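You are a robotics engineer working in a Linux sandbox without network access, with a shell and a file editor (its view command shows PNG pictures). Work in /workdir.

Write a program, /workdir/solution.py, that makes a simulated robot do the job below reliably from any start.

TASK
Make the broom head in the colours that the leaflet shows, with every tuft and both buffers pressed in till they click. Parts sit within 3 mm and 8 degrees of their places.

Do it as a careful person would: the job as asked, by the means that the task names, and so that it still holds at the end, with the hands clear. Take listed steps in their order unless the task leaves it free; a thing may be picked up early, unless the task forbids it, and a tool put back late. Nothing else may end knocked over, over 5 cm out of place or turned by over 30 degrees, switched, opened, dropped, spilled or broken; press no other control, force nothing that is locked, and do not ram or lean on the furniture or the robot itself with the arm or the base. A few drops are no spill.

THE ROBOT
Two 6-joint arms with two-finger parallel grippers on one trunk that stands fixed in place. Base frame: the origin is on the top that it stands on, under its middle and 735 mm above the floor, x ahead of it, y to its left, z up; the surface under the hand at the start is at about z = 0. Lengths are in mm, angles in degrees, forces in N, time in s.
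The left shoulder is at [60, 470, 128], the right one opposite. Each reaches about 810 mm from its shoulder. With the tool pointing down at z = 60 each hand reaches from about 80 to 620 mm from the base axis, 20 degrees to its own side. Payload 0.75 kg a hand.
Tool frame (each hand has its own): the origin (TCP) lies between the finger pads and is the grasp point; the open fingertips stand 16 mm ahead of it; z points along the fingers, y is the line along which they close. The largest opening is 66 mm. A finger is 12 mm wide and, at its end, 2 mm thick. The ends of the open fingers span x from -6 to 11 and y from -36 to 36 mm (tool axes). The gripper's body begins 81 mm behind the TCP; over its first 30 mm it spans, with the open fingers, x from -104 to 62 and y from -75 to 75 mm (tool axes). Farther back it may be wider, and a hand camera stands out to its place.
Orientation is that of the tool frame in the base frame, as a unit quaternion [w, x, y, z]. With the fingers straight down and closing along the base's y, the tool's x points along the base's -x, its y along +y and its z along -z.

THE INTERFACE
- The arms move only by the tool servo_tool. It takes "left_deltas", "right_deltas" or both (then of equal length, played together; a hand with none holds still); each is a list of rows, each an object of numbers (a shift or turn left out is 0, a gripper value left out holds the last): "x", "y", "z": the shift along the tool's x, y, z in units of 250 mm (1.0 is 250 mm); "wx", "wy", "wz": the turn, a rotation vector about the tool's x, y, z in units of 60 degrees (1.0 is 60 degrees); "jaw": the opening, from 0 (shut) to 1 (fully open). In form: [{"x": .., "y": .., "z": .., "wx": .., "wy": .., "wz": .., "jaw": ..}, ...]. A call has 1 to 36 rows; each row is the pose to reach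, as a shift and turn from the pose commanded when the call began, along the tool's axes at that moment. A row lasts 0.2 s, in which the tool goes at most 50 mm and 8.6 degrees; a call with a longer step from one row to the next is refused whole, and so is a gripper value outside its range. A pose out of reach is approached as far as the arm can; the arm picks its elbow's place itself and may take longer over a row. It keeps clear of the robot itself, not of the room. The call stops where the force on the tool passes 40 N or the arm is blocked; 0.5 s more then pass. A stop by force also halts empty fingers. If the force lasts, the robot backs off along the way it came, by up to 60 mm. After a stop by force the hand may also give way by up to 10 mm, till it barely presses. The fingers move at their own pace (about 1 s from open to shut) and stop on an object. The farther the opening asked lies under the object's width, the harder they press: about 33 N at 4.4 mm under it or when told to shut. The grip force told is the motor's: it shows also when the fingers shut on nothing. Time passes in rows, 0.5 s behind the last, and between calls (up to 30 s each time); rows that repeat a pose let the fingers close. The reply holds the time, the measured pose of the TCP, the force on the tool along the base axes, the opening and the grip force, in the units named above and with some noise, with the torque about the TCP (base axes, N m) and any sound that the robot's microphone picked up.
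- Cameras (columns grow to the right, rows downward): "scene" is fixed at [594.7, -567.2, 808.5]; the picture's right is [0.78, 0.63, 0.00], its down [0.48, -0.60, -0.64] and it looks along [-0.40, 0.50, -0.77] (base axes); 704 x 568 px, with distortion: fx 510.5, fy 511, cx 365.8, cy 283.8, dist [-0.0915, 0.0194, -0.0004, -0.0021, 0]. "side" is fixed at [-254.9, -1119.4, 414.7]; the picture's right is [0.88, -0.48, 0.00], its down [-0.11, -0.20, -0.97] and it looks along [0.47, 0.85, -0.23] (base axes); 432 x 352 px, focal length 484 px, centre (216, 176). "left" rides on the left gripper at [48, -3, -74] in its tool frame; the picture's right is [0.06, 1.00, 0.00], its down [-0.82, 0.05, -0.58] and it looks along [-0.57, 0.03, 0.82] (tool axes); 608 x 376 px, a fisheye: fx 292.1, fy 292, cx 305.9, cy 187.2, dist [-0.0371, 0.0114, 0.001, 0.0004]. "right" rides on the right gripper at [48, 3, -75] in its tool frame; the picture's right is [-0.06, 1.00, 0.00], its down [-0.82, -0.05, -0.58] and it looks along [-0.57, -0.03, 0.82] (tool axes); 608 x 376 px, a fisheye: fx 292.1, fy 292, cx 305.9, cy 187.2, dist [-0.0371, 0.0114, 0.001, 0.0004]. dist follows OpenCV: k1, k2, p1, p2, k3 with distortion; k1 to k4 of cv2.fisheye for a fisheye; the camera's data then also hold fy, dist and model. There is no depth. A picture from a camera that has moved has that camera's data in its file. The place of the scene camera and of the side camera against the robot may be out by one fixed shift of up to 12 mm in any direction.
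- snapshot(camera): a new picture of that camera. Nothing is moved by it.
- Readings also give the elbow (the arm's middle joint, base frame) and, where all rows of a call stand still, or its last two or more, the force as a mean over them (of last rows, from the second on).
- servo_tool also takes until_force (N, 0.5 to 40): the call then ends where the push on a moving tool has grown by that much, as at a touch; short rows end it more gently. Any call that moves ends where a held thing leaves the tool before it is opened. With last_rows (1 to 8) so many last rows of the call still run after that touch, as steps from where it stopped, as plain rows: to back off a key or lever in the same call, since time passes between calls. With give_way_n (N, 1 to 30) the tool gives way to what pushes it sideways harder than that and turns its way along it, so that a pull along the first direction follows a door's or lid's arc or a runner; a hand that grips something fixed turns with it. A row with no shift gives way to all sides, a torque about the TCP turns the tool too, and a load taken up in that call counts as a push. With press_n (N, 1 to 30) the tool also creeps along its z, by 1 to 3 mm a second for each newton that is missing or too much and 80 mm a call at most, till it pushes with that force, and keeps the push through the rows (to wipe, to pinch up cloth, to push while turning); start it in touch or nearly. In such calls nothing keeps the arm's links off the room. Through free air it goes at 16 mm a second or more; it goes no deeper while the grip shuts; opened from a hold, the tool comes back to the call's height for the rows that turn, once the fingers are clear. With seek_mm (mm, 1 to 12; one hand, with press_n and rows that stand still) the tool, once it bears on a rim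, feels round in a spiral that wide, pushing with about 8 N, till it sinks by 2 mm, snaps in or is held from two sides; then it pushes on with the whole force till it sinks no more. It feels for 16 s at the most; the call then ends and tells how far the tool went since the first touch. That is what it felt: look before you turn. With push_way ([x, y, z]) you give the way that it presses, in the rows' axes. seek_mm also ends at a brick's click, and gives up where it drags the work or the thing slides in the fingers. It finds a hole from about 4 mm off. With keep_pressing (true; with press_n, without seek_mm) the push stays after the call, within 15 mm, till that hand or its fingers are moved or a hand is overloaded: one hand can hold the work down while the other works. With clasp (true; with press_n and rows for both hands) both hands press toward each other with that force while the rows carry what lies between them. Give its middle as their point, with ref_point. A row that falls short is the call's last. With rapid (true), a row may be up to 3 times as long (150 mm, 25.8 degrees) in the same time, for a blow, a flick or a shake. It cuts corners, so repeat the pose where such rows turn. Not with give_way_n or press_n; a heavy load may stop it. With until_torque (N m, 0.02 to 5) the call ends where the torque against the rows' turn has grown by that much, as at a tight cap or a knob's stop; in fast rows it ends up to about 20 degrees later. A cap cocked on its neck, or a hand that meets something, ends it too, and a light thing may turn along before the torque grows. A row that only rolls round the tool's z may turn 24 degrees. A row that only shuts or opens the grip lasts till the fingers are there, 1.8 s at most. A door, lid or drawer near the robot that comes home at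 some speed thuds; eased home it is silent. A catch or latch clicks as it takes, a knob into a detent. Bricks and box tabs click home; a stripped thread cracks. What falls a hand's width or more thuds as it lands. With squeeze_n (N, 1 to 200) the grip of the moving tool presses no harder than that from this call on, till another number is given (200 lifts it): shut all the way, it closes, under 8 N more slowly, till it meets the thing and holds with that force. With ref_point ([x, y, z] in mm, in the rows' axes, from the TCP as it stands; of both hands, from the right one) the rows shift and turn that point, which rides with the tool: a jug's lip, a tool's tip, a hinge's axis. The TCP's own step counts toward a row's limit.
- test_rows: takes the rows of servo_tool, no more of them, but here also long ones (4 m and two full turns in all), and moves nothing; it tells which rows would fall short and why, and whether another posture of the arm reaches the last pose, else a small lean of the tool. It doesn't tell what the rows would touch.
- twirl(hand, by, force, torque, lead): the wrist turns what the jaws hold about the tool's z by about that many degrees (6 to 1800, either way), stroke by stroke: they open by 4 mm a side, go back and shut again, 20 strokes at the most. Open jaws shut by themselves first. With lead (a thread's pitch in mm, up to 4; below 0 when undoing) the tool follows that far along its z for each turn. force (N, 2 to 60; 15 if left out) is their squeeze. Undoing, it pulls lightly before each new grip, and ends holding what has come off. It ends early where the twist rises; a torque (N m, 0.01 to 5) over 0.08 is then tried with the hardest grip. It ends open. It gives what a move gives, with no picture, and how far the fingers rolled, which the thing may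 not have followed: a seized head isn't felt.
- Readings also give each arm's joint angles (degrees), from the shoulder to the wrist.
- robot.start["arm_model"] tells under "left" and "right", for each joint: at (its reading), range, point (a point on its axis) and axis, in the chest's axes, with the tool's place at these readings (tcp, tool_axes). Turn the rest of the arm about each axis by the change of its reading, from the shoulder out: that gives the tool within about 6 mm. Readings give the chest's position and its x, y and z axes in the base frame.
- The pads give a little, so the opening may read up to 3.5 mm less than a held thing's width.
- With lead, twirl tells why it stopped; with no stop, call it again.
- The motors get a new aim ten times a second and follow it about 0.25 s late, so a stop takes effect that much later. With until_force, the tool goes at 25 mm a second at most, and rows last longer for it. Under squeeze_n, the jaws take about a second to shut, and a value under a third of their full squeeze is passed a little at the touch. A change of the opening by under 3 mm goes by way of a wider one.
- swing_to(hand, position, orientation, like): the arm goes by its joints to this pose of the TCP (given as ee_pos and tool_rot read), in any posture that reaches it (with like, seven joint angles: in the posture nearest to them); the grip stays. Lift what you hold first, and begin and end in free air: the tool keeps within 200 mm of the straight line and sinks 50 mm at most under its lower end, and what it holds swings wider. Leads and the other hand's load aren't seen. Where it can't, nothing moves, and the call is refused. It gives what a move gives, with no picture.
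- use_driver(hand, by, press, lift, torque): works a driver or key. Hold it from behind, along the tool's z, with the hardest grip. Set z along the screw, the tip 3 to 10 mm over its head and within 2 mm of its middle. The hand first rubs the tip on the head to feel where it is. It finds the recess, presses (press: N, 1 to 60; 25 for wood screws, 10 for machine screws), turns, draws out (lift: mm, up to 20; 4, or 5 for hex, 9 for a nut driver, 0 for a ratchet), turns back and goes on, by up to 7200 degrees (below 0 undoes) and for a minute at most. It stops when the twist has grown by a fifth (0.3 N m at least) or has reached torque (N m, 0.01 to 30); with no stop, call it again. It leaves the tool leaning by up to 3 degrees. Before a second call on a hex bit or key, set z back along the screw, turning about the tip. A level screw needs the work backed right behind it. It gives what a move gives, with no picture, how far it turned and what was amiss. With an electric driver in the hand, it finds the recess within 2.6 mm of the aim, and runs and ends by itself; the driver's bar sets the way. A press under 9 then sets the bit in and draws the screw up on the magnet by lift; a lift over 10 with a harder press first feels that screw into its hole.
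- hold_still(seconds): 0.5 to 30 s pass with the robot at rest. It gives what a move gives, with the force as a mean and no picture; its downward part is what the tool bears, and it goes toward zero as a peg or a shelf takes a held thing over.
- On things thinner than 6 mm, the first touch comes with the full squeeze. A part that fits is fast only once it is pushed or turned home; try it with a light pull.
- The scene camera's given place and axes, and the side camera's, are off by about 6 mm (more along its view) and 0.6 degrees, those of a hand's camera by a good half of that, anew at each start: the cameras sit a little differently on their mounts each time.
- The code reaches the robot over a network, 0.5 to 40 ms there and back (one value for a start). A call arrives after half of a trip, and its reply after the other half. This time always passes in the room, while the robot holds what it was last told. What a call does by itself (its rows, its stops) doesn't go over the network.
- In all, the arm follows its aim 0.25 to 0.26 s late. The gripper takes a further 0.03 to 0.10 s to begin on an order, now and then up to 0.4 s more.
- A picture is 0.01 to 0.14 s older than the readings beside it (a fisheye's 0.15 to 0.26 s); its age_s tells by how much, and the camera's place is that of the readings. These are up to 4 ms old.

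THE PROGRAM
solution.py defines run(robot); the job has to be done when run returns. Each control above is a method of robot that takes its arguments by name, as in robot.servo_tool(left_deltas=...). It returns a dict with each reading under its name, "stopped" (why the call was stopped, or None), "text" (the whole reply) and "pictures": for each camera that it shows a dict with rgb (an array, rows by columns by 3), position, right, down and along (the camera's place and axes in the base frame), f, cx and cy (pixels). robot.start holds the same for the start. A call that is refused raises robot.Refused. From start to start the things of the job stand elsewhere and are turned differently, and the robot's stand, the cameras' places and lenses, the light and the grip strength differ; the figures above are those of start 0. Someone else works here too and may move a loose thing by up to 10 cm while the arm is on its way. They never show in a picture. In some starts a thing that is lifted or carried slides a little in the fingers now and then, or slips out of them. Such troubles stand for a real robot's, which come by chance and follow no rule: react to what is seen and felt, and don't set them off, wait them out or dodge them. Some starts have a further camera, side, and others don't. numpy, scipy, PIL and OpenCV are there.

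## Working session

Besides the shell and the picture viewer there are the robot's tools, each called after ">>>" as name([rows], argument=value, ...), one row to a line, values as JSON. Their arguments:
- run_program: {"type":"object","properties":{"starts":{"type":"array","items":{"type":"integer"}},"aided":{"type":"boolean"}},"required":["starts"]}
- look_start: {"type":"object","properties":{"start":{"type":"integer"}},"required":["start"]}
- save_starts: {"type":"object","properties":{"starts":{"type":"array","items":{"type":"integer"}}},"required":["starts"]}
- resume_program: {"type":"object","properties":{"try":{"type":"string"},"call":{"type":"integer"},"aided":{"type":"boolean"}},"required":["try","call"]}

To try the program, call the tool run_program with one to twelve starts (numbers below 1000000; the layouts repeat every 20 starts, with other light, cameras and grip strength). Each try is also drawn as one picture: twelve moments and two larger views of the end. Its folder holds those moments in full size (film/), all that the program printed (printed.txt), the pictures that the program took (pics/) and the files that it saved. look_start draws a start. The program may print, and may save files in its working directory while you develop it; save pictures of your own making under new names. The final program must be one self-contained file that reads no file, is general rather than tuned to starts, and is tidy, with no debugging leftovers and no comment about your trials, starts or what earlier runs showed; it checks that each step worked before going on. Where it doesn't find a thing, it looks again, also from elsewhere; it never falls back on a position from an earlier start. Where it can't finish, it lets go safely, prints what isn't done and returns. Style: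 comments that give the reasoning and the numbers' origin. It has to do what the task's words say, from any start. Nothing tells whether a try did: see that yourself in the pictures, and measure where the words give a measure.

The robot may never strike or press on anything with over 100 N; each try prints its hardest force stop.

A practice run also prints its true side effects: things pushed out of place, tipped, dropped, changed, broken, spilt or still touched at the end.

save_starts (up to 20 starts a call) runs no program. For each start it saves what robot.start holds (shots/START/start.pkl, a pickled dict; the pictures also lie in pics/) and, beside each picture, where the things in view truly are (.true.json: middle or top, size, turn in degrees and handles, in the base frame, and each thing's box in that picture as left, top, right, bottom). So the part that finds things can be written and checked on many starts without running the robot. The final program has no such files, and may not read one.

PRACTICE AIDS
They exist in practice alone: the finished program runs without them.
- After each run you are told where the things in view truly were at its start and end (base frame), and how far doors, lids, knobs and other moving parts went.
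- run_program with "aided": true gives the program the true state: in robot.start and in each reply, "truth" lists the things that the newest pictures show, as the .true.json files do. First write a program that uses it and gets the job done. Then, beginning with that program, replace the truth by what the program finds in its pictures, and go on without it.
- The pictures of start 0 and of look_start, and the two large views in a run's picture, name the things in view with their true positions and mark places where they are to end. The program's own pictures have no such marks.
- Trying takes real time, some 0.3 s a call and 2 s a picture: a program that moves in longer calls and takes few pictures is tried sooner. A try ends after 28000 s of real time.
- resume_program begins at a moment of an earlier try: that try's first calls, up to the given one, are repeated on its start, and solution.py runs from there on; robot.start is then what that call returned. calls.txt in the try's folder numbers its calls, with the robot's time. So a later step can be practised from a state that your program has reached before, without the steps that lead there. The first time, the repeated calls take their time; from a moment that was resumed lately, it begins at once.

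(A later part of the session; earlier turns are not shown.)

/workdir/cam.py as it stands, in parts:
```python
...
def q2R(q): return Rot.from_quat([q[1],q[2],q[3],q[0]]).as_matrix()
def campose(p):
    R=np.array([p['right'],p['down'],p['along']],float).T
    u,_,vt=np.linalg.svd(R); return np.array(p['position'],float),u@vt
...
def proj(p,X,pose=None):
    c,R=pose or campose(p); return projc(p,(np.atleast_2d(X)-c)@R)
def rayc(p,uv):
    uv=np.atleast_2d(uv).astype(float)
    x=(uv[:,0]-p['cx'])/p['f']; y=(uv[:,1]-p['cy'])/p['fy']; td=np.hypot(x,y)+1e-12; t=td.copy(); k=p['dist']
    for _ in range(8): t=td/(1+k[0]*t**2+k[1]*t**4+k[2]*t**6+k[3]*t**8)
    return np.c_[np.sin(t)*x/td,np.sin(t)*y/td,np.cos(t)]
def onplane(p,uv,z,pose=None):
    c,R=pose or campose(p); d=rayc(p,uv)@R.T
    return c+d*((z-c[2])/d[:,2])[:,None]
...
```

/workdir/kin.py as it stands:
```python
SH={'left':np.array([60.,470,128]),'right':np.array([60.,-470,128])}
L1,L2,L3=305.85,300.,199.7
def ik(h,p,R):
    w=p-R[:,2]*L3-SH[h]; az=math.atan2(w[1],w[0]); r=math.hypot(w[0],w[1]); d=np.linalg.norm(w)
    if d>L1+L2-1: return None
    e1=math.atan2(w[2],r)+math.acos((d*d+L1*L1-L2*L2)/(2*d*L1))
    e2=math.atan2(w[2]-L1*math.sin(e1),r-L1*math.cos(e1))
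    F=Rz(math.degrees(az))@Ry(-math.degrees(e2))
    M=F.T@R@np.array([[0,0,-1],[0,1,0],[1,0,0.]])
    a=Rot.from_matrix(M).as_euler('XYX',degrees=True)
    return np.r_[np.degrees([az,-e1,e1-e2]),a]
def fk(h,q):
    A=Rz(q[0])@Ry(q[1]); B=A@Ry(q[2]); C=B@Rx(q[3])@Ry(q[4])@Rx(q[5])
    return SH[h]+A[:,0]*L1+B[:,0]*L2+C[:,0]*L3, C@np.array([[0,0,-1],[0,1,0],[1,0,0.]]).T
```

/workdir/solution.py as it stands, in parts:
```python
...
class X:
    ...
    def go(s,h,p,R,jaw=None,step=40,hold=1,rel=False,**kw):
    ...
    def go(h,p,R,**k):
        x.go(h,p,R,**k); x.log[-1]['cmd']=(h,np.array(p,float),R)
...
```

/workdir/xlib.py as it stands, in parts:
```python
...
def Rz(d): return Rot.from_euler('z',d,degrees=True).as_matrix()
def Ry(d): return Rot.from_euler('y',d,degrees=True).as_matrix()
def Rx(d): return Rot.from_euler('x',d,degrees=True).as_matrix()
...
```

View /workdir/v/a.png

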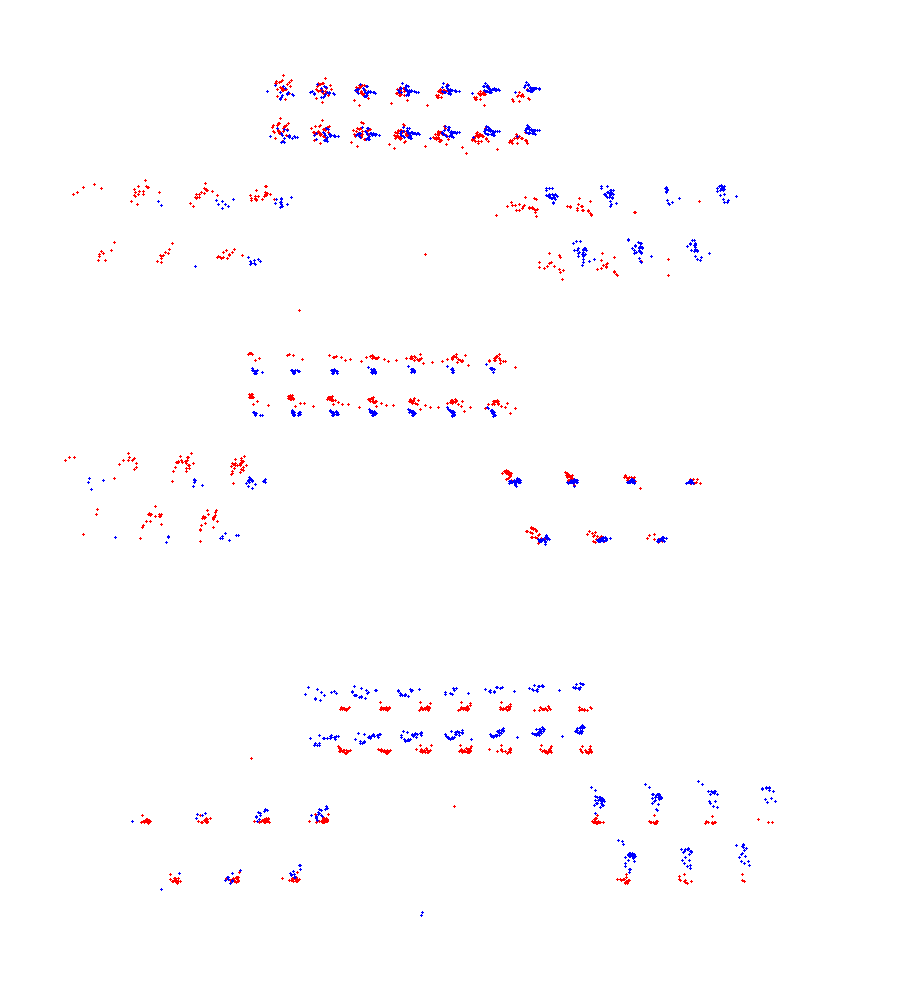

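```bash
cd /workdir; cat > g4.py <<'E'
from g3 import *
import sys
def grid(v,rack):
    x,y,z,yaw=v[:4]
    if rack: a,b=v[4:6]; P=[(-a/2,b*(j-1.5)) for j in range(4)]+[(a/2,b*(j-1)) for j in range(3)]
    else: P=[(i*42,j*40) for i in(-.5,.5) for j in range(-3,4)]
    return np.c_[P,np.zeros(len(P))]@Rz(yaw).T+[x,y,z]
def world(v): return np.vstack([grid(v[:4],0),grid(np.r_[v[4:8],v[12:14]],1),grid(np.r_[v[8:11],v[11],v[12:14]],1)])
def initmap(S):
    A=np.concatenate([x['H'][:,:2] for x in S]); out=[]
    from scipy.spatial import cKDTree
    T=cKDTree(A)
    for rack,xs,ys in((0,range(210,300,4),range(-90,90,4)),(1,range(330,420,4),range(-300,-150,4)),(1,range(330,420,4),range(150,300,4))):
        best=max(((np.sqrt(T.query_ball_point(grid([x,y,0,w,58,58],rack)[:,:2],10,return_length=True)).sum(),x,y,w) for x in xs for y in ys for w in range(-9,10,3)))
        out+=[best[1],best[2],30 if not rack else 26,best[3]]
    return np.r_[out,58,58].astype(float)
def frames(h,q):
    A=Rz(q[0]); B=A@Ry(q[1]); C=B@Ry(q[2]); D=C@Rx(q[3]); E=D@Ry(q[4])
    e=SH[h]+B[:,0]*L1; w=e+C[:,0]*L2
    return np.array([SH[h],SH[h],e,w,w,w]),np.array([A[:,2],B[:,1],C[:,1],D[:,0],E[:,1],E[:,0]])
def torques(h,q):
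    P,Ax=frames(h,q); p,R=fk(h,q)
    ms=[((P[1]+P[2])/2,0.8,1),((P[2]+P[3])/2,.75,2),(p-R[:,2]*125-R[:,0]*8,0.9,5)]
    return np.array([sum(Ax[j]@np.cross((c-P[j])/1000,[0,0,-9.81*m]) for c,m,k in ms if j<=k) for j in range(6)])
def prep(S):
    for x in S:
        h=x['h']; r=x['r']; c,Rc=campose(x['p']); x['pose']=(c,Rc)
        x['pt']=np.array(r[h+'_ee_pos']); x['Rt']=q2R(r[h+'_tool_rot'])
    for h in('left','right'):
        X=[x for x in S if x['h']==h]
        t=np.mean([x['Rt'].T@(x['pose'][0]-x['pt']) for x in X],0); M=Rot.from_matrix([x['Rt'].T@x['pose'][1] for x in X]).mean().as_matrix()
        for x in X:
            x['he']=(t,M); R=x['pose'][1]@M.T; x['q']=ik(h,x['pose'][0]-R@t,R); x['tau']=torques(h,x['q']); x['e']=ik(h,*r0(x))-x['q']
def r0(x): return x['r']['cmd'][1:]
def assoc(x,W,pose,tol,search):
    if not len(x['H']): x['m']=(np.zeros(0,int),)*2; return
    P=onplane(x['p'],x['H'][:,3:5],29,pose)[:,:2]; D=W[None,:,:2]-P[:,None]
    if search:
        cand=D.reshape(-1,2); cand=cand[np.linalg.norm(cand,axis=1)<22]
        if len(cand): D=D-max(cand,key=lambda c:np.exp(-(np.linalg.norm(D-c,axis=2).min(1)/6)**2).sum()-np.linalg.norm(c)*.03)
    d=np.linalg.norm(D,axis=2); k=np.where(d.min(1)<tol)[0]; x['m']=(k,d.argmin(1)[k])
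if __name__=='__main__':
  for s in (0,4,13):
    S=pickle.load(open(f'/tmp/S{s}.pkl','rb')); prep(S); w0=initmap(S)
    def pose(x,u):
        dq=u[:6]+u[12:18]*x['tau']; p,R=fk(x['h'],x['q']+dq); t,M=x['he']
        return p+R@(t+u[6:9]),R@Rot.from_rotvec(u[9:12],degrees=True).as_matrix()@M
    N=18; sig=np.r_[[2]*6,[3]*3,[.35]*3,[1e-3,.5,.5,2,2,2]]
    def U(v,h): return v[14:14+N] if h=='left' else v[14+N:]
    def res(v):
        W=world(v); return np.concatenate([(proj(x['p'],W[x['m'][1]],pose(x,U(v,x['h'])))-x['H'][x['m'][0],3:5]).ravel() for x in S]+[v[14:]/np.r_[sig,sig]])
    v=np.r_[w0,np.zeros(2*N)]
    for it in range(3):
        for x in S: assoc(x,world(v),pose(x,U(v,x['h'])),10 if it==0 else 6,it<2)
        v=least_squares(res,v,loss='soft_l1',x_scale='jac',max_nfev=12).x
    e=res(v)[:-2*N]; print(s,'world',v[:14],'rms',np.sqrt(np.mean(e**2)),np.median(abs(e)),len(e)//2)
    for h in('left','right'): u=U(v,h); print(h,u[:6],u[6:9],u[9:12],u[12:])
    W=world(v)
    for x in S:
        x['fit']=pose(x,U(v,x['h']))
    pickle.dump((S,v,W),open(f'/tmp/F{s}.pkl','wb'))
E
time OMP_NUM_THREADS=1 python3 g4.py
```

```text
0 world [ 262.38  -34.2    35.34    0.22  388.35 -264.     24.51    0.22  386.84  196.4    23.43    0.2    60.16   60.05] rms 0.3197673590282651 0.1751082887114066 838
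left [-0.4   0.76 -0.52  1.83  0.4   0.4 ] [ 4.58 -0.82 -3.65] [-0.17  0.19  0.02] [ 0.   -0.05 -0.02  0.18  0.39 -0.06]
right [-0.25 -0.01 -0.08  1.21 -0.97 -4.09] [-3.04  1.43 -0.86] [-0.09 -0.4  -0.07] [-0.   -0.   -0.08  0.07  0.42 -0.53]
4 world [ 211.2   -88.12   35.07   -0.57  334.21 -319.77   23.22   -0.59  338.89  140.79   23.43   -0.6    60.25   60.13] rms 0.2823071973483211 0.16107393252633528 671
left [-0.64  0.53 -1.15  0.14 -1.22  0.36] [-2.06  1.16 -0.21] [ 0.23  0.01 -0.  ] [-0.   -0.03  0.13  0.1   0.09 -0.68]
right [ 0.27  1.09 -0.03 -2.92  1.07 -0.59] [ 1.49 -0.75 -0.71] [-0.15 -0.47 -0.01] [-0.   -0.05 -0.12 -0.47 -0.02 -0.56]
13 world [ 207.26   17.49   35.06    0.22  333.25 -212.     22.35    0.24  331.46  248.07   23.08    0.22   60.01   60.03] rms 0.2277602350341423 0.13963067325275347 635
left [-0.39  0.14  0.3   1.95  0.46  1.57] [-1.23 -1.24  2.34] [-0.27  0.04  0.05] [ 0.   -0.01  0.01  0.02 -0.1   0.42]
right [-0.22  0.17  0.22  1.67  0.1  -0.78] [ 3.85  3.95 -2.74] [ 0.06 -0.19 -0.05] [ 0.    0.   -0.06  0.11  0.1  -0.31]
real	0m37.701s
user	0m37.161s
sys	0m0.517s
```

```bash
cd /workdir; cat > g5.py <<'E'
from g4 import *
for s in (0,4,13):
    S,v,W=pickle.load(open(f'/tmp/F{s}.pkl','rb'))
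    for h,u0 in(('left',v[14:32]),('right',v[32:])):
        X=[x for x in S if x['h']==h and len(x['m'][0])>0]
        def pose(x,u,mode):
            dq=u[:6].copy()
            if 't' in mode: dq+=u[12:18]*x['tau']
            if 's' in mode: dq+=u[18:24]*np.tanh(x['tau']/0.05)
            if 'e' in mode: dq+=u[24:30]*x['e']
            p,R=fk(h,x['q']+dq); t,M=x['he']
            return p+R@(t+u[6:9]),R@Rot.from_rotvec(u[9:12],degrees=True).as_matrix()@M
        sig=np.r_[[2]*6,[3]*3,[.35]*3,[1e-3,.5,.5,2,2,2],[1e-3,1e-3,1e-3,1,1,1],[1]*6]
        for mode in ('','t','ts','tse'):
            def res(u): return np.concatenate([(proj(x['p'],W[x['m'][1]],pose(x,u,mode))-x['H'][x['m'][0],3:5]).ravel() for x in X]+[.3*u/sig])
            u=least_squares(res,np.r_[u0,np.zeros(12)],loss='soft_l1',f_scale=.3,x_scale='jac',max_nfev=10).x
            e=res(u)[:-30]; print(s,h,mode,'med %.3f rms %.3f'%(np.median(abs(e)),np.sqrt(np.mean(e**2))),*( (u[12:18],u[21:24],u[24:]) if mode=='tse' else ()))
E
time OMP_NUM_THREADS=1 python3 g5.py
```

```text
0 left  med 0.186 rms 0.293
0 left t med 0.162 rms 0.232
0 left ts med 0.155 rms 0.229
0 left tse med 0.141 rms 0.226 [ 0.   -0.05  0.01  0.29  0.36 -0.02] [-0.02  0.    0.02] [-0.01  0.01  0.02 -0.02  0.04 -0.01]
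0 right  med 0.198 rms 0.401
0 right t med 0.189 rms 0.387
0 right ts med 0.185 rms 0.387
0 right tse med 0.182 rms 0.368 [ 0.    0.01 -0.02  0.17  0.36 -0.03] [ 0.    0.02 -0.07] [-0.02  0.02  0.03 -0.03 -0.03 -0.01]
4 left  med 0.168 rms 0.289
4 left t med 0.150 rms 0.246
4 left ts med 0.149 rms 0.246
4 left tse med 0.151 rms 0.242 [ 0.   -0.03  0.12  0.18  0.14 -0.05] [-0.01 -0.01 -0.19] [-0.01 -0.02 -0.01  0.01  0.01 -0.02]
4 right  med 0.205 rms 0.371
4 right t med 0.169 rms 0.311
4 right ts med 0.167 rms 0.308
4 right tse med 0.179 rms 0.302 [ 0.   -0.06 -0.14 -0.59 -0.17 -0.03] [ 0.01  0.02 -0.21] [-0.01  0.02  0.   -0.05 -0.01  0.  ]
13 left  med 0.135 rms 0.205
13 left t med 0.129 rms 0.201
13 left ts med 0.129 rms 0.200
13 left tse med 0.115 rms 0.195 [-0.   -0.01  0.02 -0.11 -0.1   0.01] [0.01 0.   0.09] [-0.01  0.    0.01 -0.06 -0.   -0.01]
13 right  med 0.139 rms 0.256
13 right t med 0.140 rms 0.253
13 right ts med 0.140 rms 0.251
13 right tse med 0.134 rms 0.235 [-0.    0.    0.02 -0.01 -0.16 -0.03] [ 0.    0.02 -0.17] [-0.01  0.01  0.01 -0.03 -0.05 -0.05]
real	0m20.371s
user	0m20.159s
sys	0m0.164s
```

```bash
cd /workdir
cat > f2.py <<'E'
from g4 import *
D=[]
for s in (0,4,13):
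    L=pickle.load(open(f'runs/003_start{s}/log.pkl','rb')); prev={}
    for r in L:
        if 'cmd' not in r: continue
        h,p,R=r['cmd']; qc=ik(h,p,R); pm=np.array(r[h+'_ee_pos']); q=ik(h,pm,q2R(r[h+'_tool_rot']))
        P,A=frames(h,q); tau=np.array([A[j]@(np.cross((pm-P[j])/1000,r[h+'_contact_force'])+r[h+'_moment']) for j in range(6)])
        if h in prev: D.append((s,h,q,q-prev[h],qc-q,tau,torques(h,q),r['tag']))
        prev[h]=q
q,dq,e,tau,g=[np.array([d[i] for d in D]) for i in (2,3,4,5,6)]
for j in range(6):
    A=np.c_[e[:,j],g[:,j],np.ones(len(e))]; c=np.linalg.lstsq(A,tau[:,j],rcond=None)[0]
    print(j,'tau~e,g,1',c.round(3),'res',np.std(tau[:,j]-A@c).round(3),'g range',g[:,j].min().round(2),g[:,j].max().round(2))
for nm,lo,hi in(('big',3,999),('small',.15,3)):
  for j in range(6):
    k=(abs(dq[:,j])>lo)&(abs(dq[:,j])<hi); s=np.sign(dq[k,j])
    A=np.c_[g[k,j],s,s*abs(g[k,j]),np.ones(k.sum())]; c=np.linalg.lstsq(A,e[k,j],rcond=None)[0]
    print(nm,j,k.sum(),'e~g,s,s|g|,1',c.round(3).tolist(),'res',np.std(e[k,j]-A@c).round(3))
E
python3 f2.py
```

```text
0 tau~e,g,1 [-0.33  0.   -0.01] res 0.252 g range 0.0 0.0
1 tau~e,g,1 [ 0.13  0.07 -0.18] res 0.351 g range 2.75 8.92
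2 tau~e,g,1 [-1.39 -1.25  4.07] res 0.635 g range 3.55 4.04
3 tau~e,g,1 [-0.02  0.07 -0.  ] res 0.113 g range -0.32 0.3
4 tau~e,g,1 [ 0.65 -0.59  0.16] res 0.657 g range -0.16 0.29
5 tau~e,g,1 [-0.08  0.24  0.  ] res 0.027 g range -0.01 0.01
big 0 171 e~g,s,s|g|,1 [0.0, 0.232, 0.0, 0.023] res 0.162
big 1 188 e~g,s,s|g|,1 [-0.123, 0.262, 0.045, -0.155] res 0.267
big 2 216 e~g,s,s|g|,1 [-0.558, -0.618, 0.262, 1.51] res 0.392
big 3 183 e~g,s,s|g|,1 [-0.311, 0.125, -0.068, -0.01] res 0.152
big 4 193 e~g,s,s|g|,1 [-0.015, 0.058, 0.293, 0.007] res 0.28
big 5 213 e~g,s,s|g|,1 [0.104, 0.285, 6.491, 0.0] res 0.209
small 0 128 e~g,s,s|g|,1 [0.0, 0.263, 0.0, -0.015] res 0.135
small 1 120 e~g,s,s|g|,1 [-0.169, 0.618, -0.012, 0.127] res 0.371
small 2 184 e~g,s,s|g|,1 [-1.54, 3.018, -0.705, 5.236] res 0.381
small 3 43 e~g,s,s|g|,1 [0.301, 0.104, -0.894, 0.032] res 0.173
small 4 229 e~g,s,s|g|,1 [-0.329, 0.124, -0.136, -0.009] res 0.221
small 5 90 e~g,s,s|g|,1 [-6.939, 0.153, 9.118, 0.004] res 0.205
```

```bash
cd /workdir; python3 - <<'E'
from cam import *
import cv2
ims=[cv2.imread(f'runs/002_start0/pics/{n}_right.png')[100:376,0:320] for n in('036','039')]
out=[]
for im in ims:
    im=cv2.resize((np.clip((im/255.)**.55*1.3,0,1)*255).astype(np.uint8),None,fx=2.5,fy=2.5,interpolation=cv2.INTER_CUBIC)
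    for u in range(0,320,40): cv2.line(im,(int(u*2.5),0),(int(u*2.5),8),(0,255,255)); cv2.putText(im,str(u),(int(u*2.5),20),0,.4,(0,255,255))
    for v in range(120,376,40): cv2.line(im,(0,int((v-100)*2.5)),(8,int((v-100)*2.5)),(0,255,255)); cv2.putText(im,str(v),(10,int((v-100)*2.5)),0,.4,(0,255,255))
    out.append(im)
cv2.imwrite('v/a.png',np.hstack(out))
E
```

```text
(no output)
```

View /workdir/v/a.png

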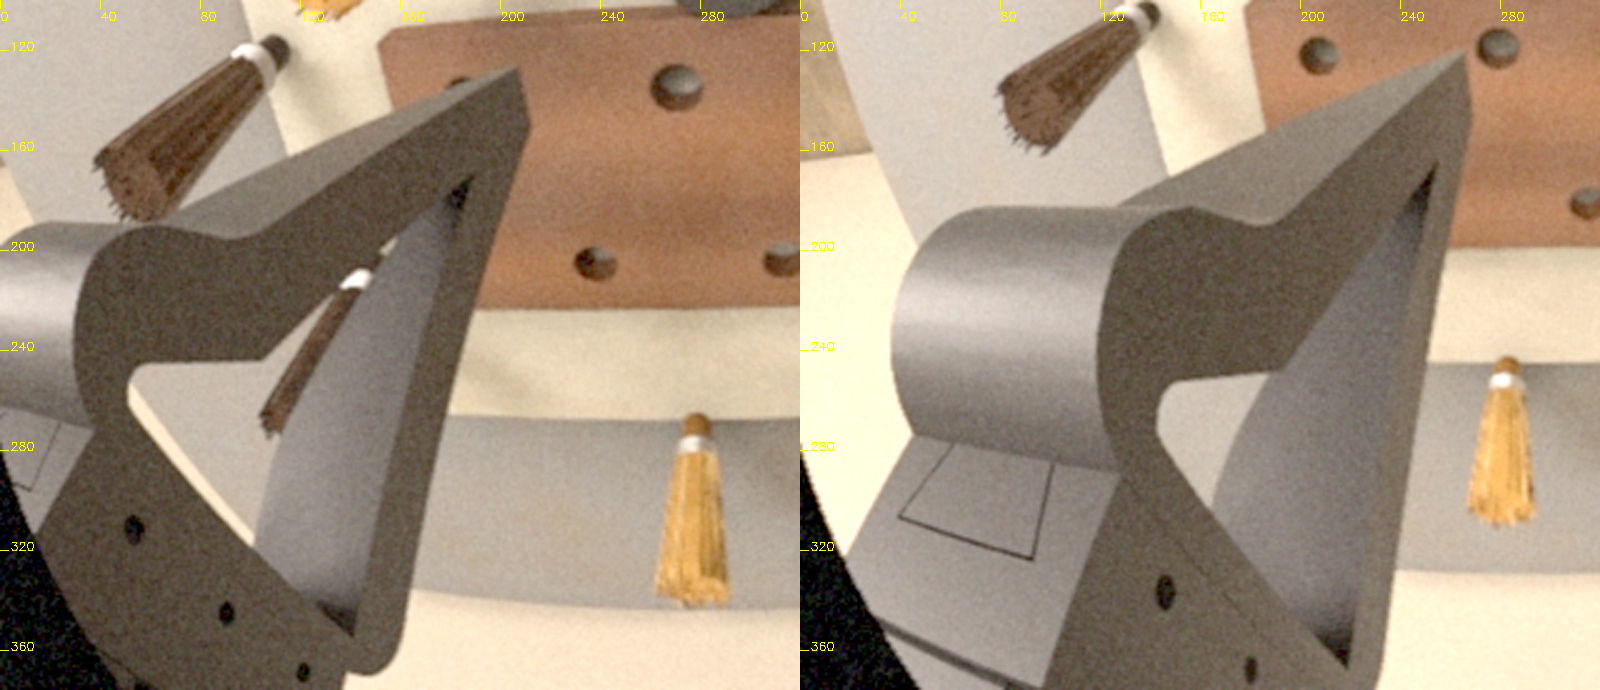

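```bash
cd /workdir; cat > g6.py <<'E'
from g4 import *
S,v,W=pickle.load(open('/tmp/F0.pkl','rb')); x=[x for x in S if x['h']=='right'][0]; u=v[32:]; t,M=x['he']; t=t+u[6:9]; M=Rot.from_rotvec(u[9:12],degrees=True).as_matrix()@M; p=x['p']
def tri(a,b):
    da,db=rayc(p,[a,b])@M.T; o=t+[0,-21.3,0]
    s=np.linalg.lstsq(np.c_[da,-db],o-t,rcond=None)[0]; return t+da*s[0], t+da*((-33-t[1])/da[1])
for n,a,b in(('tipnear',(207,127),(266,121)),('tipfar',(212,150),(269,147)),('kink',(95,195),(187,190)),('roundtop',(60,190),(156,184)),('roundend',(37,272),(127,289)),('holetip',(189,170),(255,164)),('holebot',(141,354),(219,367)),('bolt',(53,311),(146,337))): print(n,*tri(a,b))
for uv in [(46,276),(37,240),(70,183),(128,181),(200,150),(160,168),(262,121),(19,320),(98,374)]:
    d=rayc(p,[uv])[0]@M.T; print(uv,[ (t+d*((y-t[1])/d[1])+[0,11.7,0]).round().tolist() for y in(-14,-20,-25,-30,-35)])
E
python3 g6.py
```

```text
tipnear [  9.06 -32.73  15.26] [  8.78 -33.    15.94]
tipfar [ -0.18 -32.81  15.18] [ -0.41 -33.    15.66]
kink [ 20.97 -37.8  -39.91] [ 23.8  -33.   -43.99]
roundtop [ 27.28 -38.07 -46.96] [ 29.5  -33.   -50.39]
roundend [ 19.83 -40.88 -59.05] [ 24.37 -33.   -61.93]
holetip [  3.16 -34.46  -3.56] [  4.78 -33.    -6.3 ]
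holebot [-16.53 -40.23 -55.35] [ -6.36 -33.   -58.64]
bolt [ 13.2  -40.45 -62.11] [ 18.64 -33.   -64.35]
(46, 276) [[35.0, -2.0, -69.0], [31.0, -8.0, -66.0], [28.0, -13.0, -64.0], [25.0, -18.0, -62.0], [21.0, -23.0, -60.0]]
(37, 240) [[37.0, -2.0, -67.0], [34.0, -8.0, -65.0], [31.0, -13.0, -62.0], [29.0, -18.0, -60.0], [26.0, -23.0, -58.0]]
(70, 183) [[38.0, -2.0, -62.0], [35.0, -8.0, -58.0], [33.0, -13.0, -54.0], [30.0, -18.0, -50.0], [28.0, -23.0, -46.0]]
(128, 181) [[33.0, -2.0, -55.0], [29.0, -8.0, -49.0], [25.0, -13.0, -43.0], [22.0, -18.0, -37.0], [18.0, -23.0, -32.0]]
(200, 150) [[26.0, -2.0, -36.0], [19.0, -8.0, -23.0], [14.0, -13.0, -12.0], [9.0, -18.0, -1.0], [3.0, -23.0, 10.0]]
(160, 168) [[31.0, -2.0, -49.0], [26.0, -8.0, -40.0], [21.0, -13.0, -33.0], [17.0, -18.0, -25.0], [13.0, -23.0, -18.0]]
(262, 121) [[7.0, -2.0, 22.0], [-6.0, -8.0, 54.0], [-17.0, -13.0, 81.0], [-28.0, -18.0, 108.0], [-39.0, -23.0, 135.0]]
(19, 320) [[35.0, -2.0, -72.0], [31.0, -8.0, -71.0], [28.0, -13.0, -71.0], [25.0, -18.0, -70.0], [22.0, -23.0, -69.0]]
(98, 374) [[26.0, -2.0, -72.0], [19.0, -8.0, -71.0], [13.0, -13.0, -70.0], [8.0, -18.0, -69.0], [2.0, -23.0, -68.0]]
```

```bash
cd /workdir
mkdir -p src; cat > src/a_head.py <<'E'
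import math

import cv2
import numpy as np
from scipy import ndimage
from scipy.optimize import least_squares
from scipy.spatial.transform import Rotation

UP = np.array([0.0, 0.0, 1.0])
DOWN = np.diag([-1.0, 1.0, -1.0])       # the tool pointing down, closing along the base's y

# The work, in mm, as the hand cameras measure it.
MAT_Z, RACK_Z, STOCK_Z = 12.0, 23.5, 35.0
HOLE_R = 6.7
STOCK_HOLES = np.array([(42.0 * row, 40.0 * col) for row in (0.5, -0.5) for col in range(-3, 4)])
RACK_HOLES = np.array([(-30.0, 60.0 * k - 90) for k in range(4)] + [(30.0, 60.0 * k - 60) for k in range(3)])


class Trouble(Exception):
    """A step did not work."""


def unit(v):
    return np.asarray(v, float) / (np.linalg.norm(v) + 1e-12)


def turn(rotvec):
    """The matrix of a rotation vector in degrees."""
    return cv2.Rodrigues(np.radians(np.asarray(rotvec, float)))[0]


def rotvec(matrix):
    return Rotation.from_matrix(matrix).as_rotvec(degrees=True)


def rx(a):
    return turn([a, 0, 0])


def ry(a):
    return turn([0, a, 0])


def rz(a):
    return turn([0, 0, a])


def heading(v):
    return math.degrees(math.atan2(v[1], v[0]))


def attitude(yaw, lean=0.0):
    """The tool pointing down with its camera looking toward yaw, the fingers leaning that way by lean."""
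    return rz(yaw) @ ry(-lean) @ DOWN


E
cat > src/b_arm.py <<'E'
class Arm:
    """One arm: its kinematics, what its readings are off by, and moves that allow for its friction.

    Joint angles here are the six of a plain elbow arm with a ball wrist. A pose is a true one,
    that is, corrected by self.error, unless it is called read or commanded.
    """

    WRIST_TO_TOOL = np.array([[0, 0, 1.0], [0, 1, 0], [-1, 0, 0]])
    # A joint comes to rest this many degrees short of its command, whichever way it last went.
    FRICTION = np.array([0.2, 0.5, 0.4, 0.12, 0.1, 0.25])

    def __init__(self, robot, name):
        self.robot, self.name = robot, name
        self.side = 1 if name == "left" else -1
        model = robot.start["arm_model"][name]
        points = np.array(model["point"])
        self.shoulder = robot.start["chest position"] + points[1] @ np.array(robot.start["chest axes"])
        self.links = np.linalg.norm(np.diff([points[1], points[3], points[5], model["tcp"]], axis=0), axis=1)
        # Six joint zeros, the camera's shift and turn on its mount, two joints' flex under gravity.
        self.error = np.zeros(14)
        self.sag = np.array([0, -0.8, -0.6, 0, 0, 0.0])     # middle of the friction band; follows the readings
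        self.read(robot.start)
        self.command = self.read_pose
        self.jaw = self.gap

    def read(self, reply):
        w, x, y, z = reply[self.name + "_tool_rot"]
        self.read_pose = np.array(reply[self.name + "_ee_pos"]), Rotation.from_quat([x, y, z, w]).as_matrix()
        self.q = self.ik(*self.read_pose)
        self.gap = reply[self.name + "_finger_gap"]
        self.force = np.array(reply[self.name + "_contact_force"])
        self.reply = reply

    def chain(self, q):
        """Elbow, wrist, TCP and the tool's axes at these joint angles."""
        upper = rz(q[0]) @ ry(q[1])
        fore = upper @ ry(q[2])
        hand = fore @ rx(q[3]) @ ry(q[4]) @ rx(q[5])
        elbow = self.shoulder + upper[:, 0] * self.links[0]
        wrist = elbow + fore[:, 0] * self.links[1]
        return elbow, wrist, wrist + hand[:, 0] * self.links[2], hand @ self.WRIST_TO_TOOL

    def fk(self, q):
        return self.chain(q)[2:]

    def ik(self, p, axes):
        """Elbow-up joint angles for a pose; beyond reach, those of the stretched arm."""
        a, b, c = self.links
        w = p - axes[:, 2] * c - self.shoulder
        r, d = math.hypot(w[0], w[1]), np.linalg.norm(w)
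        upper = math.atan2(w[2], r) + math.acos(min(1.0, (d * d + a * a - b * b) / (2 * d * a)))
        fore = math.atan2(w[2] - a * math.sin(upper), r - a * math.cos(upper))
        m = (rz(heading(w)) @ ry(-math.degrees(fore))).T @ axes @ self.WRIST_TO_TOOL.T
        s = 1.0 if m[2, 0] <= 0 else -1.0       # of the two wrists, the one with the forearm rolled less
        wrist = (math.atan2(s * m[1, 0], -s * m[2, 0]), s * math.acos(np.clip(m[0, 0], -1, 1)),
                 math.atan2(s * m[0, 1], s * m[0, 2]))
        return np.r_[heading(w), np.degrees([-upper, upper - fore, *wrist])]

    def offsets(self, q, error):
        """True joint angles less read ones: fixed zeros, and flex that grows with the lever of the load."""
        lever = math.cos(math.radians(q[1])), math.cos(math.radians(q[1] + q[2] + q[4]))
        return error[:6] + [0, error[12] * lever[0], 0, 0, error[13] * lever[1], 0]

    def true_pose(self, q, error):
        return self.fk(q + self.offsets(q, error))

    @property
    def pose(self):
        return self.true_pose(self.q, self.error)

    def aim(self, p, axes):
        """The joint readings at which the tool truly has this pose."""
        q = self.ik(np.asarray(p, float), axes)
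        return q - self.offsets(q, self.error)

    def reaches(self, p, axes, bend=20.0):
        """In reach with the elbow bent by that much, and some degrees inside the joints' ranges."""
        q = self.aim(p, axes)
        return bend < q[2] < 155 and q[1] > -140 and abs(q[0]) < 150 and -95 < q[4] < 121 and abs(q[5]) < 165

    def servo(self, poses, jaws, **options):
        """Play commanded poses as rows, in as many calls as they need."""
        reply = None
        while poses:
            p0, axes0 = self.command
            rows = []
            for (p, axes), jaw in zip(poses[:36], jaws):
                spin = rotvec(axes0.T @ axes)
                if rows and np.linalg.norm(spin) > 160:
                    break
                row = dict(zip(("x", "y", "z", "wx", "wy", "wz"), np.r_[axes0.T @ (p - p0) / 250, spin / 60].tolist()))
                if jaw is not None:
                    row["jaw"] = float(np.clip(jaw / 66, 0, 1))
                    self.jaw = jaw
                rows.append(row)
            reply = self.robot.servo_tool(**{self.name + "_deltas": rows}, **options)
            self.read(reply)
            self.command = poses[len(rows) - 1]
            if reply["stopped"]:
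                break
            poses, jaws = poses[len(rows):], jaws[len(rows):]
        return reply

    def move(self, *waypoints, jaw=None, step=35.0, rest=0, **options):
        """Go in straight lines through true poses (p, axes); jaw is the opening in mm."""
        path, q0, p0 = [], self.q, self.pose[0]
        for p, axes in waypoints:
            q1 = self.aim(p, axes)
            spin = abs(q1[1] + q1[2] + q1[4] - q0[1] - q0[2] - q0[4]) + abs(q1[3] - q0[3]) + abs(q1[0] - q1[5] - q0[0] + q0[5])
            n = max(1, math.ceil(max(np.linalg.norm(p - p0) / step, spin / 6.5)))
            for t in np.arange(1, n + 1) / n:
                # Blending the joints turns the hand the way that its wrist can go.
                path.append(self.aim(p0 + t * (p - p0), self.true_pose(q0 + t * (q1 - q0), self.error)[1]))
            q0, p0 = q1, np.asarray(p, float)
        before, lead = self.q, self.ik(*self.command) - self.q
        poses = []
        for q in path:
            # Each joint's command leads by its friction; a joint that has hardly to move keeps its lead.
            share = np.minimum(1, np.abs(q - before) / 0.12)
            lead = lead + share * (self.sag + np.sign(q - before) * self.FRICTION - lead)
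            poses.append(self.fk(q + lead))
            before, last = q, q - before
        poses = self.in_small_steps(poses) + poses[-1:] * rest
        start = self.q
        reply = self.servo(poses, [jaw] * len(poses), **options)
        if not reply["stopped"]:
            lag = self.ik(*self.command) - self.q
            moved = (np.abs(self.q - start) > 0.1) & (np.abs(last) > 0.1)
            seen = np.where(moved, lag - np.sign(last) * self.FRICTION,
                            np.clip(self.sag, lag - self.FRICTION, lag + self.FRICTION))
            self.sag = np.clip(seen, [-0.4, -2.2, -1.5, -0.5, -0.5, -0.5], [0.4, 0.3, 0.4, 0.5, 0.5, 0.5])
        return reply

    def in_small_steps(self, poses):
        """Split steps that are longer than a row may be (50 mm, 8.6 degrees)."""
        out, (p0, axes0) = [], self.command
        for p, axes in poses:
            spin = rotvec(axes0.T @ axes)
            n = max(1, math.ceil(max(np.linalg.norm(p - p0) / 48, np.linalg.norm(spin) / 8.3)))
            out += [(p0 + (p - p0) * k / n, axes0 @ turn(spin * k / n)) for k in range(1, n + 1)]
            p0, axes0 = p, axes
        return out

    def settle(self, p, axes, point=(0, 0, 0), across=0.6, height=1.5, tries=5):
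        """Correct in small moves till a point that rides with the tool is where this pose puts it."""
        for k in range(tries + 1):
            now_p, now_axes = self.pose
            miss = now_p + now_axes @ point - p - axes @ point
            if k == tries or (np.linalg.norm(miss[:2]) < across and abs(miss[2]) < height):
                return miss
            self.move((p, axes))

    def grip(self, opening, rows=3, **options):
        return self.servo([self.command] * rows, [opening] * rows, **options)

    def swing(self, p, axes):
        """Go by the joints. As the pose is an absolute one, the command is known again afterwards."""
        q = self.aim(p, axes)
        p, axes = self.fk(q + self.sag)
        x, y, z, w = Rotation.from_matrix(axes).as_quat().tolist()
        like = np.array([-self.side * q[0], q[1] + 78.8, 0, q[2] + 11.2, -self.side * q[3], q[4], -self.side * q[5]])
        self.read(self.robot.swing_to(hand=self.name, position=p.tolist(), orientation=[w, x, y, z], like=like.tolist()))
        self.command = p, axes

    def look(self):
        return View(self, self.robot.snapshot(camera=self.name)["pictures"][self.name])


E
cat > src/c_view.py <<'E'
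class View:
    """A picture of a hand's fisheye camera, with the camera's true pose."""

    def __init__(self, arm, picture):
        self.arm, self.q, self.gap = arm, arm.q, arm.gap
        self.rgb = picture["rgb"].astype(np.float32)
        self.focal = np.array([picture["f"], picture["fy"]])
        self.middle = np.array([picture["cx"], picture["cy"]])
        self.dist = np.r_[picture["dist"][::-1], 1.0]
        p, axes = arm.read_pose
        given = np.array([picture["right"], picture["down"], picture["along"]]).T
        self.mount = axes.T @ (picture["position"] - p), axes.T @ Rotation.from_matrix(given).as_matrix()
        self.holes = np.zeros((0, 2))       # pixels of the middles of holes
        self.named = []                     # (plate, which of its holes, their pixels)
        self.place(arm.error)

    def place(self, error):
        self.tool = p, axes = self.arm.true_pose(self.q, error)
        self.eye = p + axes @ (self.mount[0] + error[6:9])
        self.axes = axes @ turn(error[9:12]) @ self.mount[1]

    def project(self, points):
        x = (np.asarray(points, float) - self.eye) @ self.axes
        r = np.hypot(x[..., 0], x[..., 1]) + 1e-9
        angle = np.minimum(np.arctan2(r, x[..., 2]), 1.6)
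        return self.middle + self.focal * x[..., :2] * (angle * np.polyval(self.dist, angle ** 2) / r)[..., None]

    def rays(self, pixels):
        x = (np.asarray(pixels, float) - self.middle) / self.focal
        bent = np.linalg.norm(x, axis=-1, keepdims=True) + 1e-9
        angle = bent
        for _ in range(6):
            angle = bent / np.polyval(self.dist, angle ** 2)
        return np.concatenate([x * np.sin(angle) / bent, np.cos(angle)], axis=-1) @ self.axes.T

    def on_plane(self, pixels, z):
        rays = self.rays(pixels)
        return self.eye + rays * (z - self.eye[2]) / rays[..., 2:]

    def sample(self, image, points):
        return self.at(image, self.project(points))

    @staticmethod
    def at(image, pixels):
        """The image at pixels of any shape; 0 outside it."""
        flat = pixels.reshape(-1, 2).astype(np.float32)
        padded = np.concatenate([flat, np.zeros((-len(flat) % 512, 2), np.float32)]).reshape(-1, 512, 2)
        out = cv2.remap(image, padded, None, cv2.INTER_LINEAR).reshape((-1,) + image.shape[2:])
        return out[:len(flat)].reshape(pixels.shape[:-1] + image.shape[2:])


def level_grid(xs, ys, z):
    x, y = np.meshgrid(xs, ys, indexing="ij")
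    return np.stack([x, y, np.full(x.shape, float(z))], axis=-1)


def ring(n):
    angles = np.arange(n) * 2 * np.pi / n
    return np.c_[np.cos(angles), np.sin(angles), np.zeros(n)]


def fit_rim(view, image, centre, radius, span=3.0):
    """Fit a level circle that is dark inside. Gives its centre, its radius and the share of its rim seen."""
    spokes, radii = ring(32), np.arange(radius - span, radius + span + 0.01, 0.2)
    basis, centre = np.c_[spokes[:, :2], np.ones(32)], np.array(centre, float)
    for _ in range(3):
        profiles = view.sample(image, centre + spokes[:, None] * radii[:, None])
        found = radii[ndimage.gaussian_filter1d(profiles, 1.5, axis=1, order=1).argmax(axis=1)]
        weight = np.ones(32)
        for _ in range(5):
            fit = np.linalg.lstsq(basis * weight[:, None], found * weight, rcond=None)[0]
            weight = 1 / np.hypot(1, (found - basis @ fit) / 0.4)
        centre[:2] += fit[:2]
    return centre, fit[2], np.mean(np.abs(found - basis @ fit) < 0.6)


def find_holes(view, z=30.0):
    """Pixels of the middles of all holes in full view: dark discs of a hole's size in a lighter surface."""
    red = cv2.GaussianBlur(view.rgb[..., 0], (0, 0), 0.6)       # both woods are lightest in red
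    grid = level_grid(np.arange(120.0, 500), np.arange(-500.0, 500), z)
    flat = np.log(view.sample(red, grid) + 8)
    r = np.hypot(*np.mgrid[-12:13, -12:13])
    inside = cv2.filter2D(flat, -1, ((r < 5) / np.sum(r < 5)).astype(np.float32))
    around = cv2.erode(cv2.GaussianBlur(flat, (0, 0), 1), ((r > 9.5) & (r < 11)).astype(np.uint8))
    score = around - inside
    pixels = []
    for i, j in np.argwhere((score == ndimage.maximum_filter(score, 15)) & (score > 0.2)):
        centre, radius, seen = fit_rim(view, red, grid[i, j], HOLE_R)
        if seen > 0.8 and abs(radius - HOLE_R) < 1.4:
            pixels.append(view.project(centre))
    return np.array(pixels).reshape(-1, 2)


class Plate:
    """The stock or a rack: a level pattern of holes at (x, y, z, yaw)."""

    def __init__(self, pattern, place):
        self.pattern, self.place, self.nominal_z = pattern, np.array(place, float), place[2]

    def at(self, local):
        """Base frame of points given in the plate's own frame."""
        return self.place[:3] + np.asarray(local, float) @ rz(self.place[3]).T

    @property
    def holes(self):
        return self.at(np.c_[self.pattern, np.zeros(len(self.pattern))])


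def match_pattern(points, pattern, yaws, near=None, within=0.0):
    """The (x, y, yaw) that lays most of the pattern on the points, and the pairs (point, hole) that it makes."""
    best = 0.0, None, None
    for yaw in yaws:
        turned = pattern @ rz(yaw)[:2, :2].T
        shifts = (points[:, None] - turned).reshape(-1, 2)
        if near is not None:
            shifts = shifts[np.linalg.norm(shifts - near, axis=1) < within]
        if len(shifts):
            apart = np.linalg.norm(points[None, :, None] - turned - shifts[:, None, None], axis=3)
            scores = np.exp(-(apart.min(axis=1) / 7) ** 2).sum(axis=1)
            k = scores.argmax()
            if scores[k] > best[0]:
                best = scores[k], (*shifts[k], yaw), apart[k]
    if best[1] is None:
        return None, np.zeros((0, 2), int)
    return best[1], np.argwhere((best[2] < 11) & (best[2] == best[2].min(axis=0)))


class Calibration:
    """Fits the arms' errors and the plates' places to all the holes that the hand cameras have seen.

    The readings are some degrees off, but nearly all of that is a fixed zero in each joint and the
    camera's seat on its mount, and pictures of the known hole patterns from several sides fix those.
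    """

    # What each term of Arm.error is expected to be, after the robot's description.
    SPREAD = np.array([2.0] * 6 + [3.0] * 3 + [0.35] * 3 + [0.3, 0.3])

    def __init__(self, arms):
        self.arms, self.views, self.stock, self.racks = arms, [], None, []

    @property
    def plates(self):
        return [self.stock] + self.racks

    def add(self, view, refit=True):
        """Name the holes in a view and use them. Gives the number of the stock's holes among them."""
        view.holes = left = find_holes(view)
        known = any(v.arm is view.arm for v in self.views)
        if self.stock is None:
            place, pairs = match_pattern(view.on_plane(left, STOCK_Z)[:, :2], STOCK_HOLES, range(-30, 31, 2))
            if len(set(pairs[:, 1] % 7)) < 7 or len(pairs) < 11:    # short of that, it might be a column off
                return 0
            self.stock = Plate(STOCK_HOLES, (*place[:2], STOCK_Z, place[2]))
        for plate in self.plates:
            points = view.on_plane(left, plate.place[2])[:, :2]
            yaws = plate.place[3] + (np.arange(-4, 5, 2) if known else np.arange(-10, 11, 2))
            _, pairs = match_pattern(points, plate.pattern, yaws, plate.place[:2], 18 if known else 60)
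            if not known and plate is self.stock and (len(set(pairs[:, 1] % 7)) < 7 or len(pairs) < 11):
                return 0
            if len(pairs) >= 2 and (known or plate is self.stock):
                view.named.append((plate, pairs[:, 1], left[pairs[:, 0]]))
                left = np.delete(left, pairs[:, 0], axis=0)
        if known and len(self.racks) < 2:
            points = view.on_plane(left, RACK_Z)[:, :2]
            place, pairs = match_pattern(points, RACK_HOLES, self.stock.place[3] + np.arange(-4, 5, 2))
            if len(pairs) >= 6 and all(np.linalg.norm(r.place[:2] - place[:2]) > 150 for r in self.plates):
                self.racks.append(Plate(RACK_HOLES, (*place[:2], RACK_Z, place[2])))
                view.named.append((self.racks[-1], pairs[:, 1], left[pairs[:, 0]]))
        if view.named:
            self.views.append(view)
            if refit:
                self.fit()
        return sum(len(which) for plate, which, _ in view.named if plate is self.stock)

    def fit(self):
        def misfit(values):
            for arm, error in zip(self.arms, values[:28].reshape(2, 14)):
                arm.error = error
            for plate, place in zip(self.plates, values[28:].reshape(-1, 4)):
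                plate.place = place
            holes = {plate: plate.holes for plate in self.plates}
            out = []
            for view in self.views:
                view.place(view.arm.error)
                seen = view.project(np.concatenate([holes[plate][which] for plate, which, _ in view.named]))
                miss = (seen - np.concatenate([pixels for _, _, pixels in view.named])).ravel() / 0.4
                out.append(miss / (1 + miss ** 2) ** 0.3)       # a wrongly named hole counts for little
            out += [arm.error / self.SPREAD for arm in self.arms]
            out.append([plate.place[2] - plate.nominal_z for plate in self.plates])
            return np.concatenate(out)

        start = np.concatenate([arm.error for arm in self.arms] + [plate.place for plate in self.plates])
        misfit(least_squares(misfit, start, x_scale="jac", max_nfev=15, ftol=1e-4).x)


E
cat > src/dbg.py <<'E'
import pickle, time
class Spy:
    """dev only: records calls"""
    def __init__(s,robot): s._r=robot; s.start=robot.start; s.Refused=robot.Refused; s.log=[('start',{},s.cp(robot.start))]; s.truth=robot.start.get('truth'); s.t=0
    def cp(s,r):
        d={k:v for k,v in r.items() if k!='pictures'}; d['pictures']={c:dict(p) for c,p in r.get('pictures',{}).items()}; return d
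    def __getattr__(s,n):
        f=getattr(s._r,n)
        def g(**k):
            r=f(**k); s.log.append((n,k,s.cp(r))); s.truth=r.get('truth',s.truth); s.t=r.get('time_s',s.t)
            extra={a:b for a,b in r.items() if not a.startswith(('left','right','chest')) and a not in('text','pictures','truth','time_s','taken') and b}
            if extra: say('   reply',n,extra)
            return r
        return g
SPY=None; _F=None
def say(*a):
    global _F
    if _F is None: _F=open('say.txt','w')
    print('%d %.0fs'%(len(SPY.log)-1,SPY.t),*[np.round(x,2).tolist() if isinstance(x,np.ndarray) else round(x,2) if isinstance(x,float) else x for x in a],file=_F,flush=True)
def keep(tag,**k): SPY.log.append(('keep',k,{'tag':tag,'pictures':{}})) if 0 else KEEP.append((len(SPY.log)-1,tag,k))
KEEP=[]
_run=run
def run(robot):
    global SPY
    SPY=Spy(robot)
    try: _run(SPY)
    finally: pickle.dump((SPY.log,KEEP),open('log.pkl','wb'))
E
cat > e3.py <<'E'
def calibrate(robot):
    arms=[Arm(robot,'left'),Arm(robot,'right')]; cal=Calibration(arms)
    for a in arms: a.swing(np.array([300,a.side*450,280.]),attitude(0))
    for a in arms:
        a.move((np.array([215,a.side*20,215.]),attitude(0)),rest=2); n=cal.add(a.look()); say(a.name,n,cal.stock.place,a.error)
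        c=cal.stock.place[:3]
        for dx,dy,z,yaw,lean in((0,30,150,-50,0),(-20,60,150,-30,20),(10,60,170,50,-10),(70,200,200,0,0),(100,260,170,-20,10)):
            a.move((np.array([c[0]+dx,c[1]+a.side*dy,z]),attitude(a.side*yaw,lean)),rest=2); t=time.time(); n=cal.add(a.look()); say(a.name,n,len(cal.racks),cal.stock.place,a.error,time.time()-t)
        a.move((np.array([300,a.side*450,280.]),attitude(0)))
    keep('cal',err=[a.error for a in arms],plates=[p.place for p in cal.plates])
    return arms,cal
def near(name,xy):
    T=[t for t in SPY.truth if name in t['name']]; return min(T,key=lambda t:np.linalg.norm(np.array(t['centre'][:2])-xy[:2]))
def run(robot):
    T0=robot.truth
    arms,cal=calibrate(robot); a=arms[1]
    T=sorted([t for t in T0 if 'tuft' in t['name'] and t['tilt']<3 and a.reaches(np.r_[t['centre'][:2],150],attitude(45),25)],key=lambda t:t['centre'][0])
    for n,t in enumerate(T[:4]):
        xy=np.array(t['centre'][:2]); R=attitude(45); off=R@[2.5,0,0]
        a.swing(a.pose[0],a.pose[1])
        a.move((np.r_[xy,150]-off,R),jaw=44); say('settle',a.settle(np.r_[xy,125]-off,R)); a.move((np.r_[xy,125]-off,R),rest=1) if 0 else 0; a.look()
        a.move((np.r_[xy,82]-off,R),step=15); say('down',a.pose[0]-np.r_[xy,82]+off); say('settle',a.settle(np.r_[xy,82]-off,R)); a.look()
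        a.grip(0,rows=6); say('gap',a.gap,a.reply['right_grasp_force']); a.look(); zg=a.pose[0][2]
        a.move((np.r_[xy,190]-off,R),rest=1); a.look(); say(near('tuft',xy),a.pose[0],a.gap)
        tip=np.array([2.5,0,zg-12]); hole=cal.stock.holes[[3,2,1,10][n]]+[[0,0,0],[1.5,0,0],[0,3,0],[2,2,0]][n]
        P=lambda z: hole+[0,0,z]-R@tip
        a.move((P(75),R)); a.move((P(6),R)); say('settle',a.settle(P(6),R,tip)); a.look(); say(near('tuft',hole),hole)
        if n<3:
            p0,R0=a.command
            for d in list(range(3,46,3)):
                r=a.servo([(p0-[0,0,d],R0)],[None]); say(d,a.pose[0]+a.pose[1]@tip-hole,a.force,a.gap)
                if r['stopped'] or 'click' in r['text']: break
        else:
            a.move((P(1),R)); r=a.servo([a.command]*3,[None]*3,press_n=20,seek_mm=5); say(a.pose[0]+a.pose[1]@tip-hole,a.force,r['text'])
        a.look(); say(near('tuft',hole))
        a.grip(34,rows=4); say('open',a.pose[0]+a.pose[1]@tip-hole); a.move((P(80),R),rest=1); a.look(); say(near('tuft',hole))
E
cat > mk.sh <<'E'
#!/bin/bash
cat src/[a-z]_*.py "$@" > solution.py
E
chmod +x mk.sh; ./mk.sh e3.py src/dbg.py; python3 -c "
import pickle,numpy as np
exec(open('solution.py').read())
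class R: start=pickle.load(open('shots/0/start.pkl','rb'))
for h in('left','right'):
    a=Arm(R,h); print(a.q.round(1),a.links,a.shoulder,R.start[h+'_joint angles'],a.fk(a.q)[0],a.read_pose[0])
"
```

```text
[-53.2 -53.8  39.5  -0.  105.6 -52.8] [305.90393917 300.05902753 199.74891739] [ 59.812 470.224 128.   ] [53.2, 25.0, 0.0, 50.7, 0.0, 105.6, 52.8] [339.7  96.3 249.1] [339.7  96.3 249.1]
[ 3.750e+01 -8.380e+01  7.270e+01 -1.000e-01  1.022e+02  3.720e+01] [305.90282771 300.03343147 199.73429851] [  60.188 -469.776  128.   ] [37.4, -5.0, 0.0, 83.9, 0.0, 102.2, 37.2] [ 317.4 -273.   290.3] [ 317.4 -273.   290.3]
```

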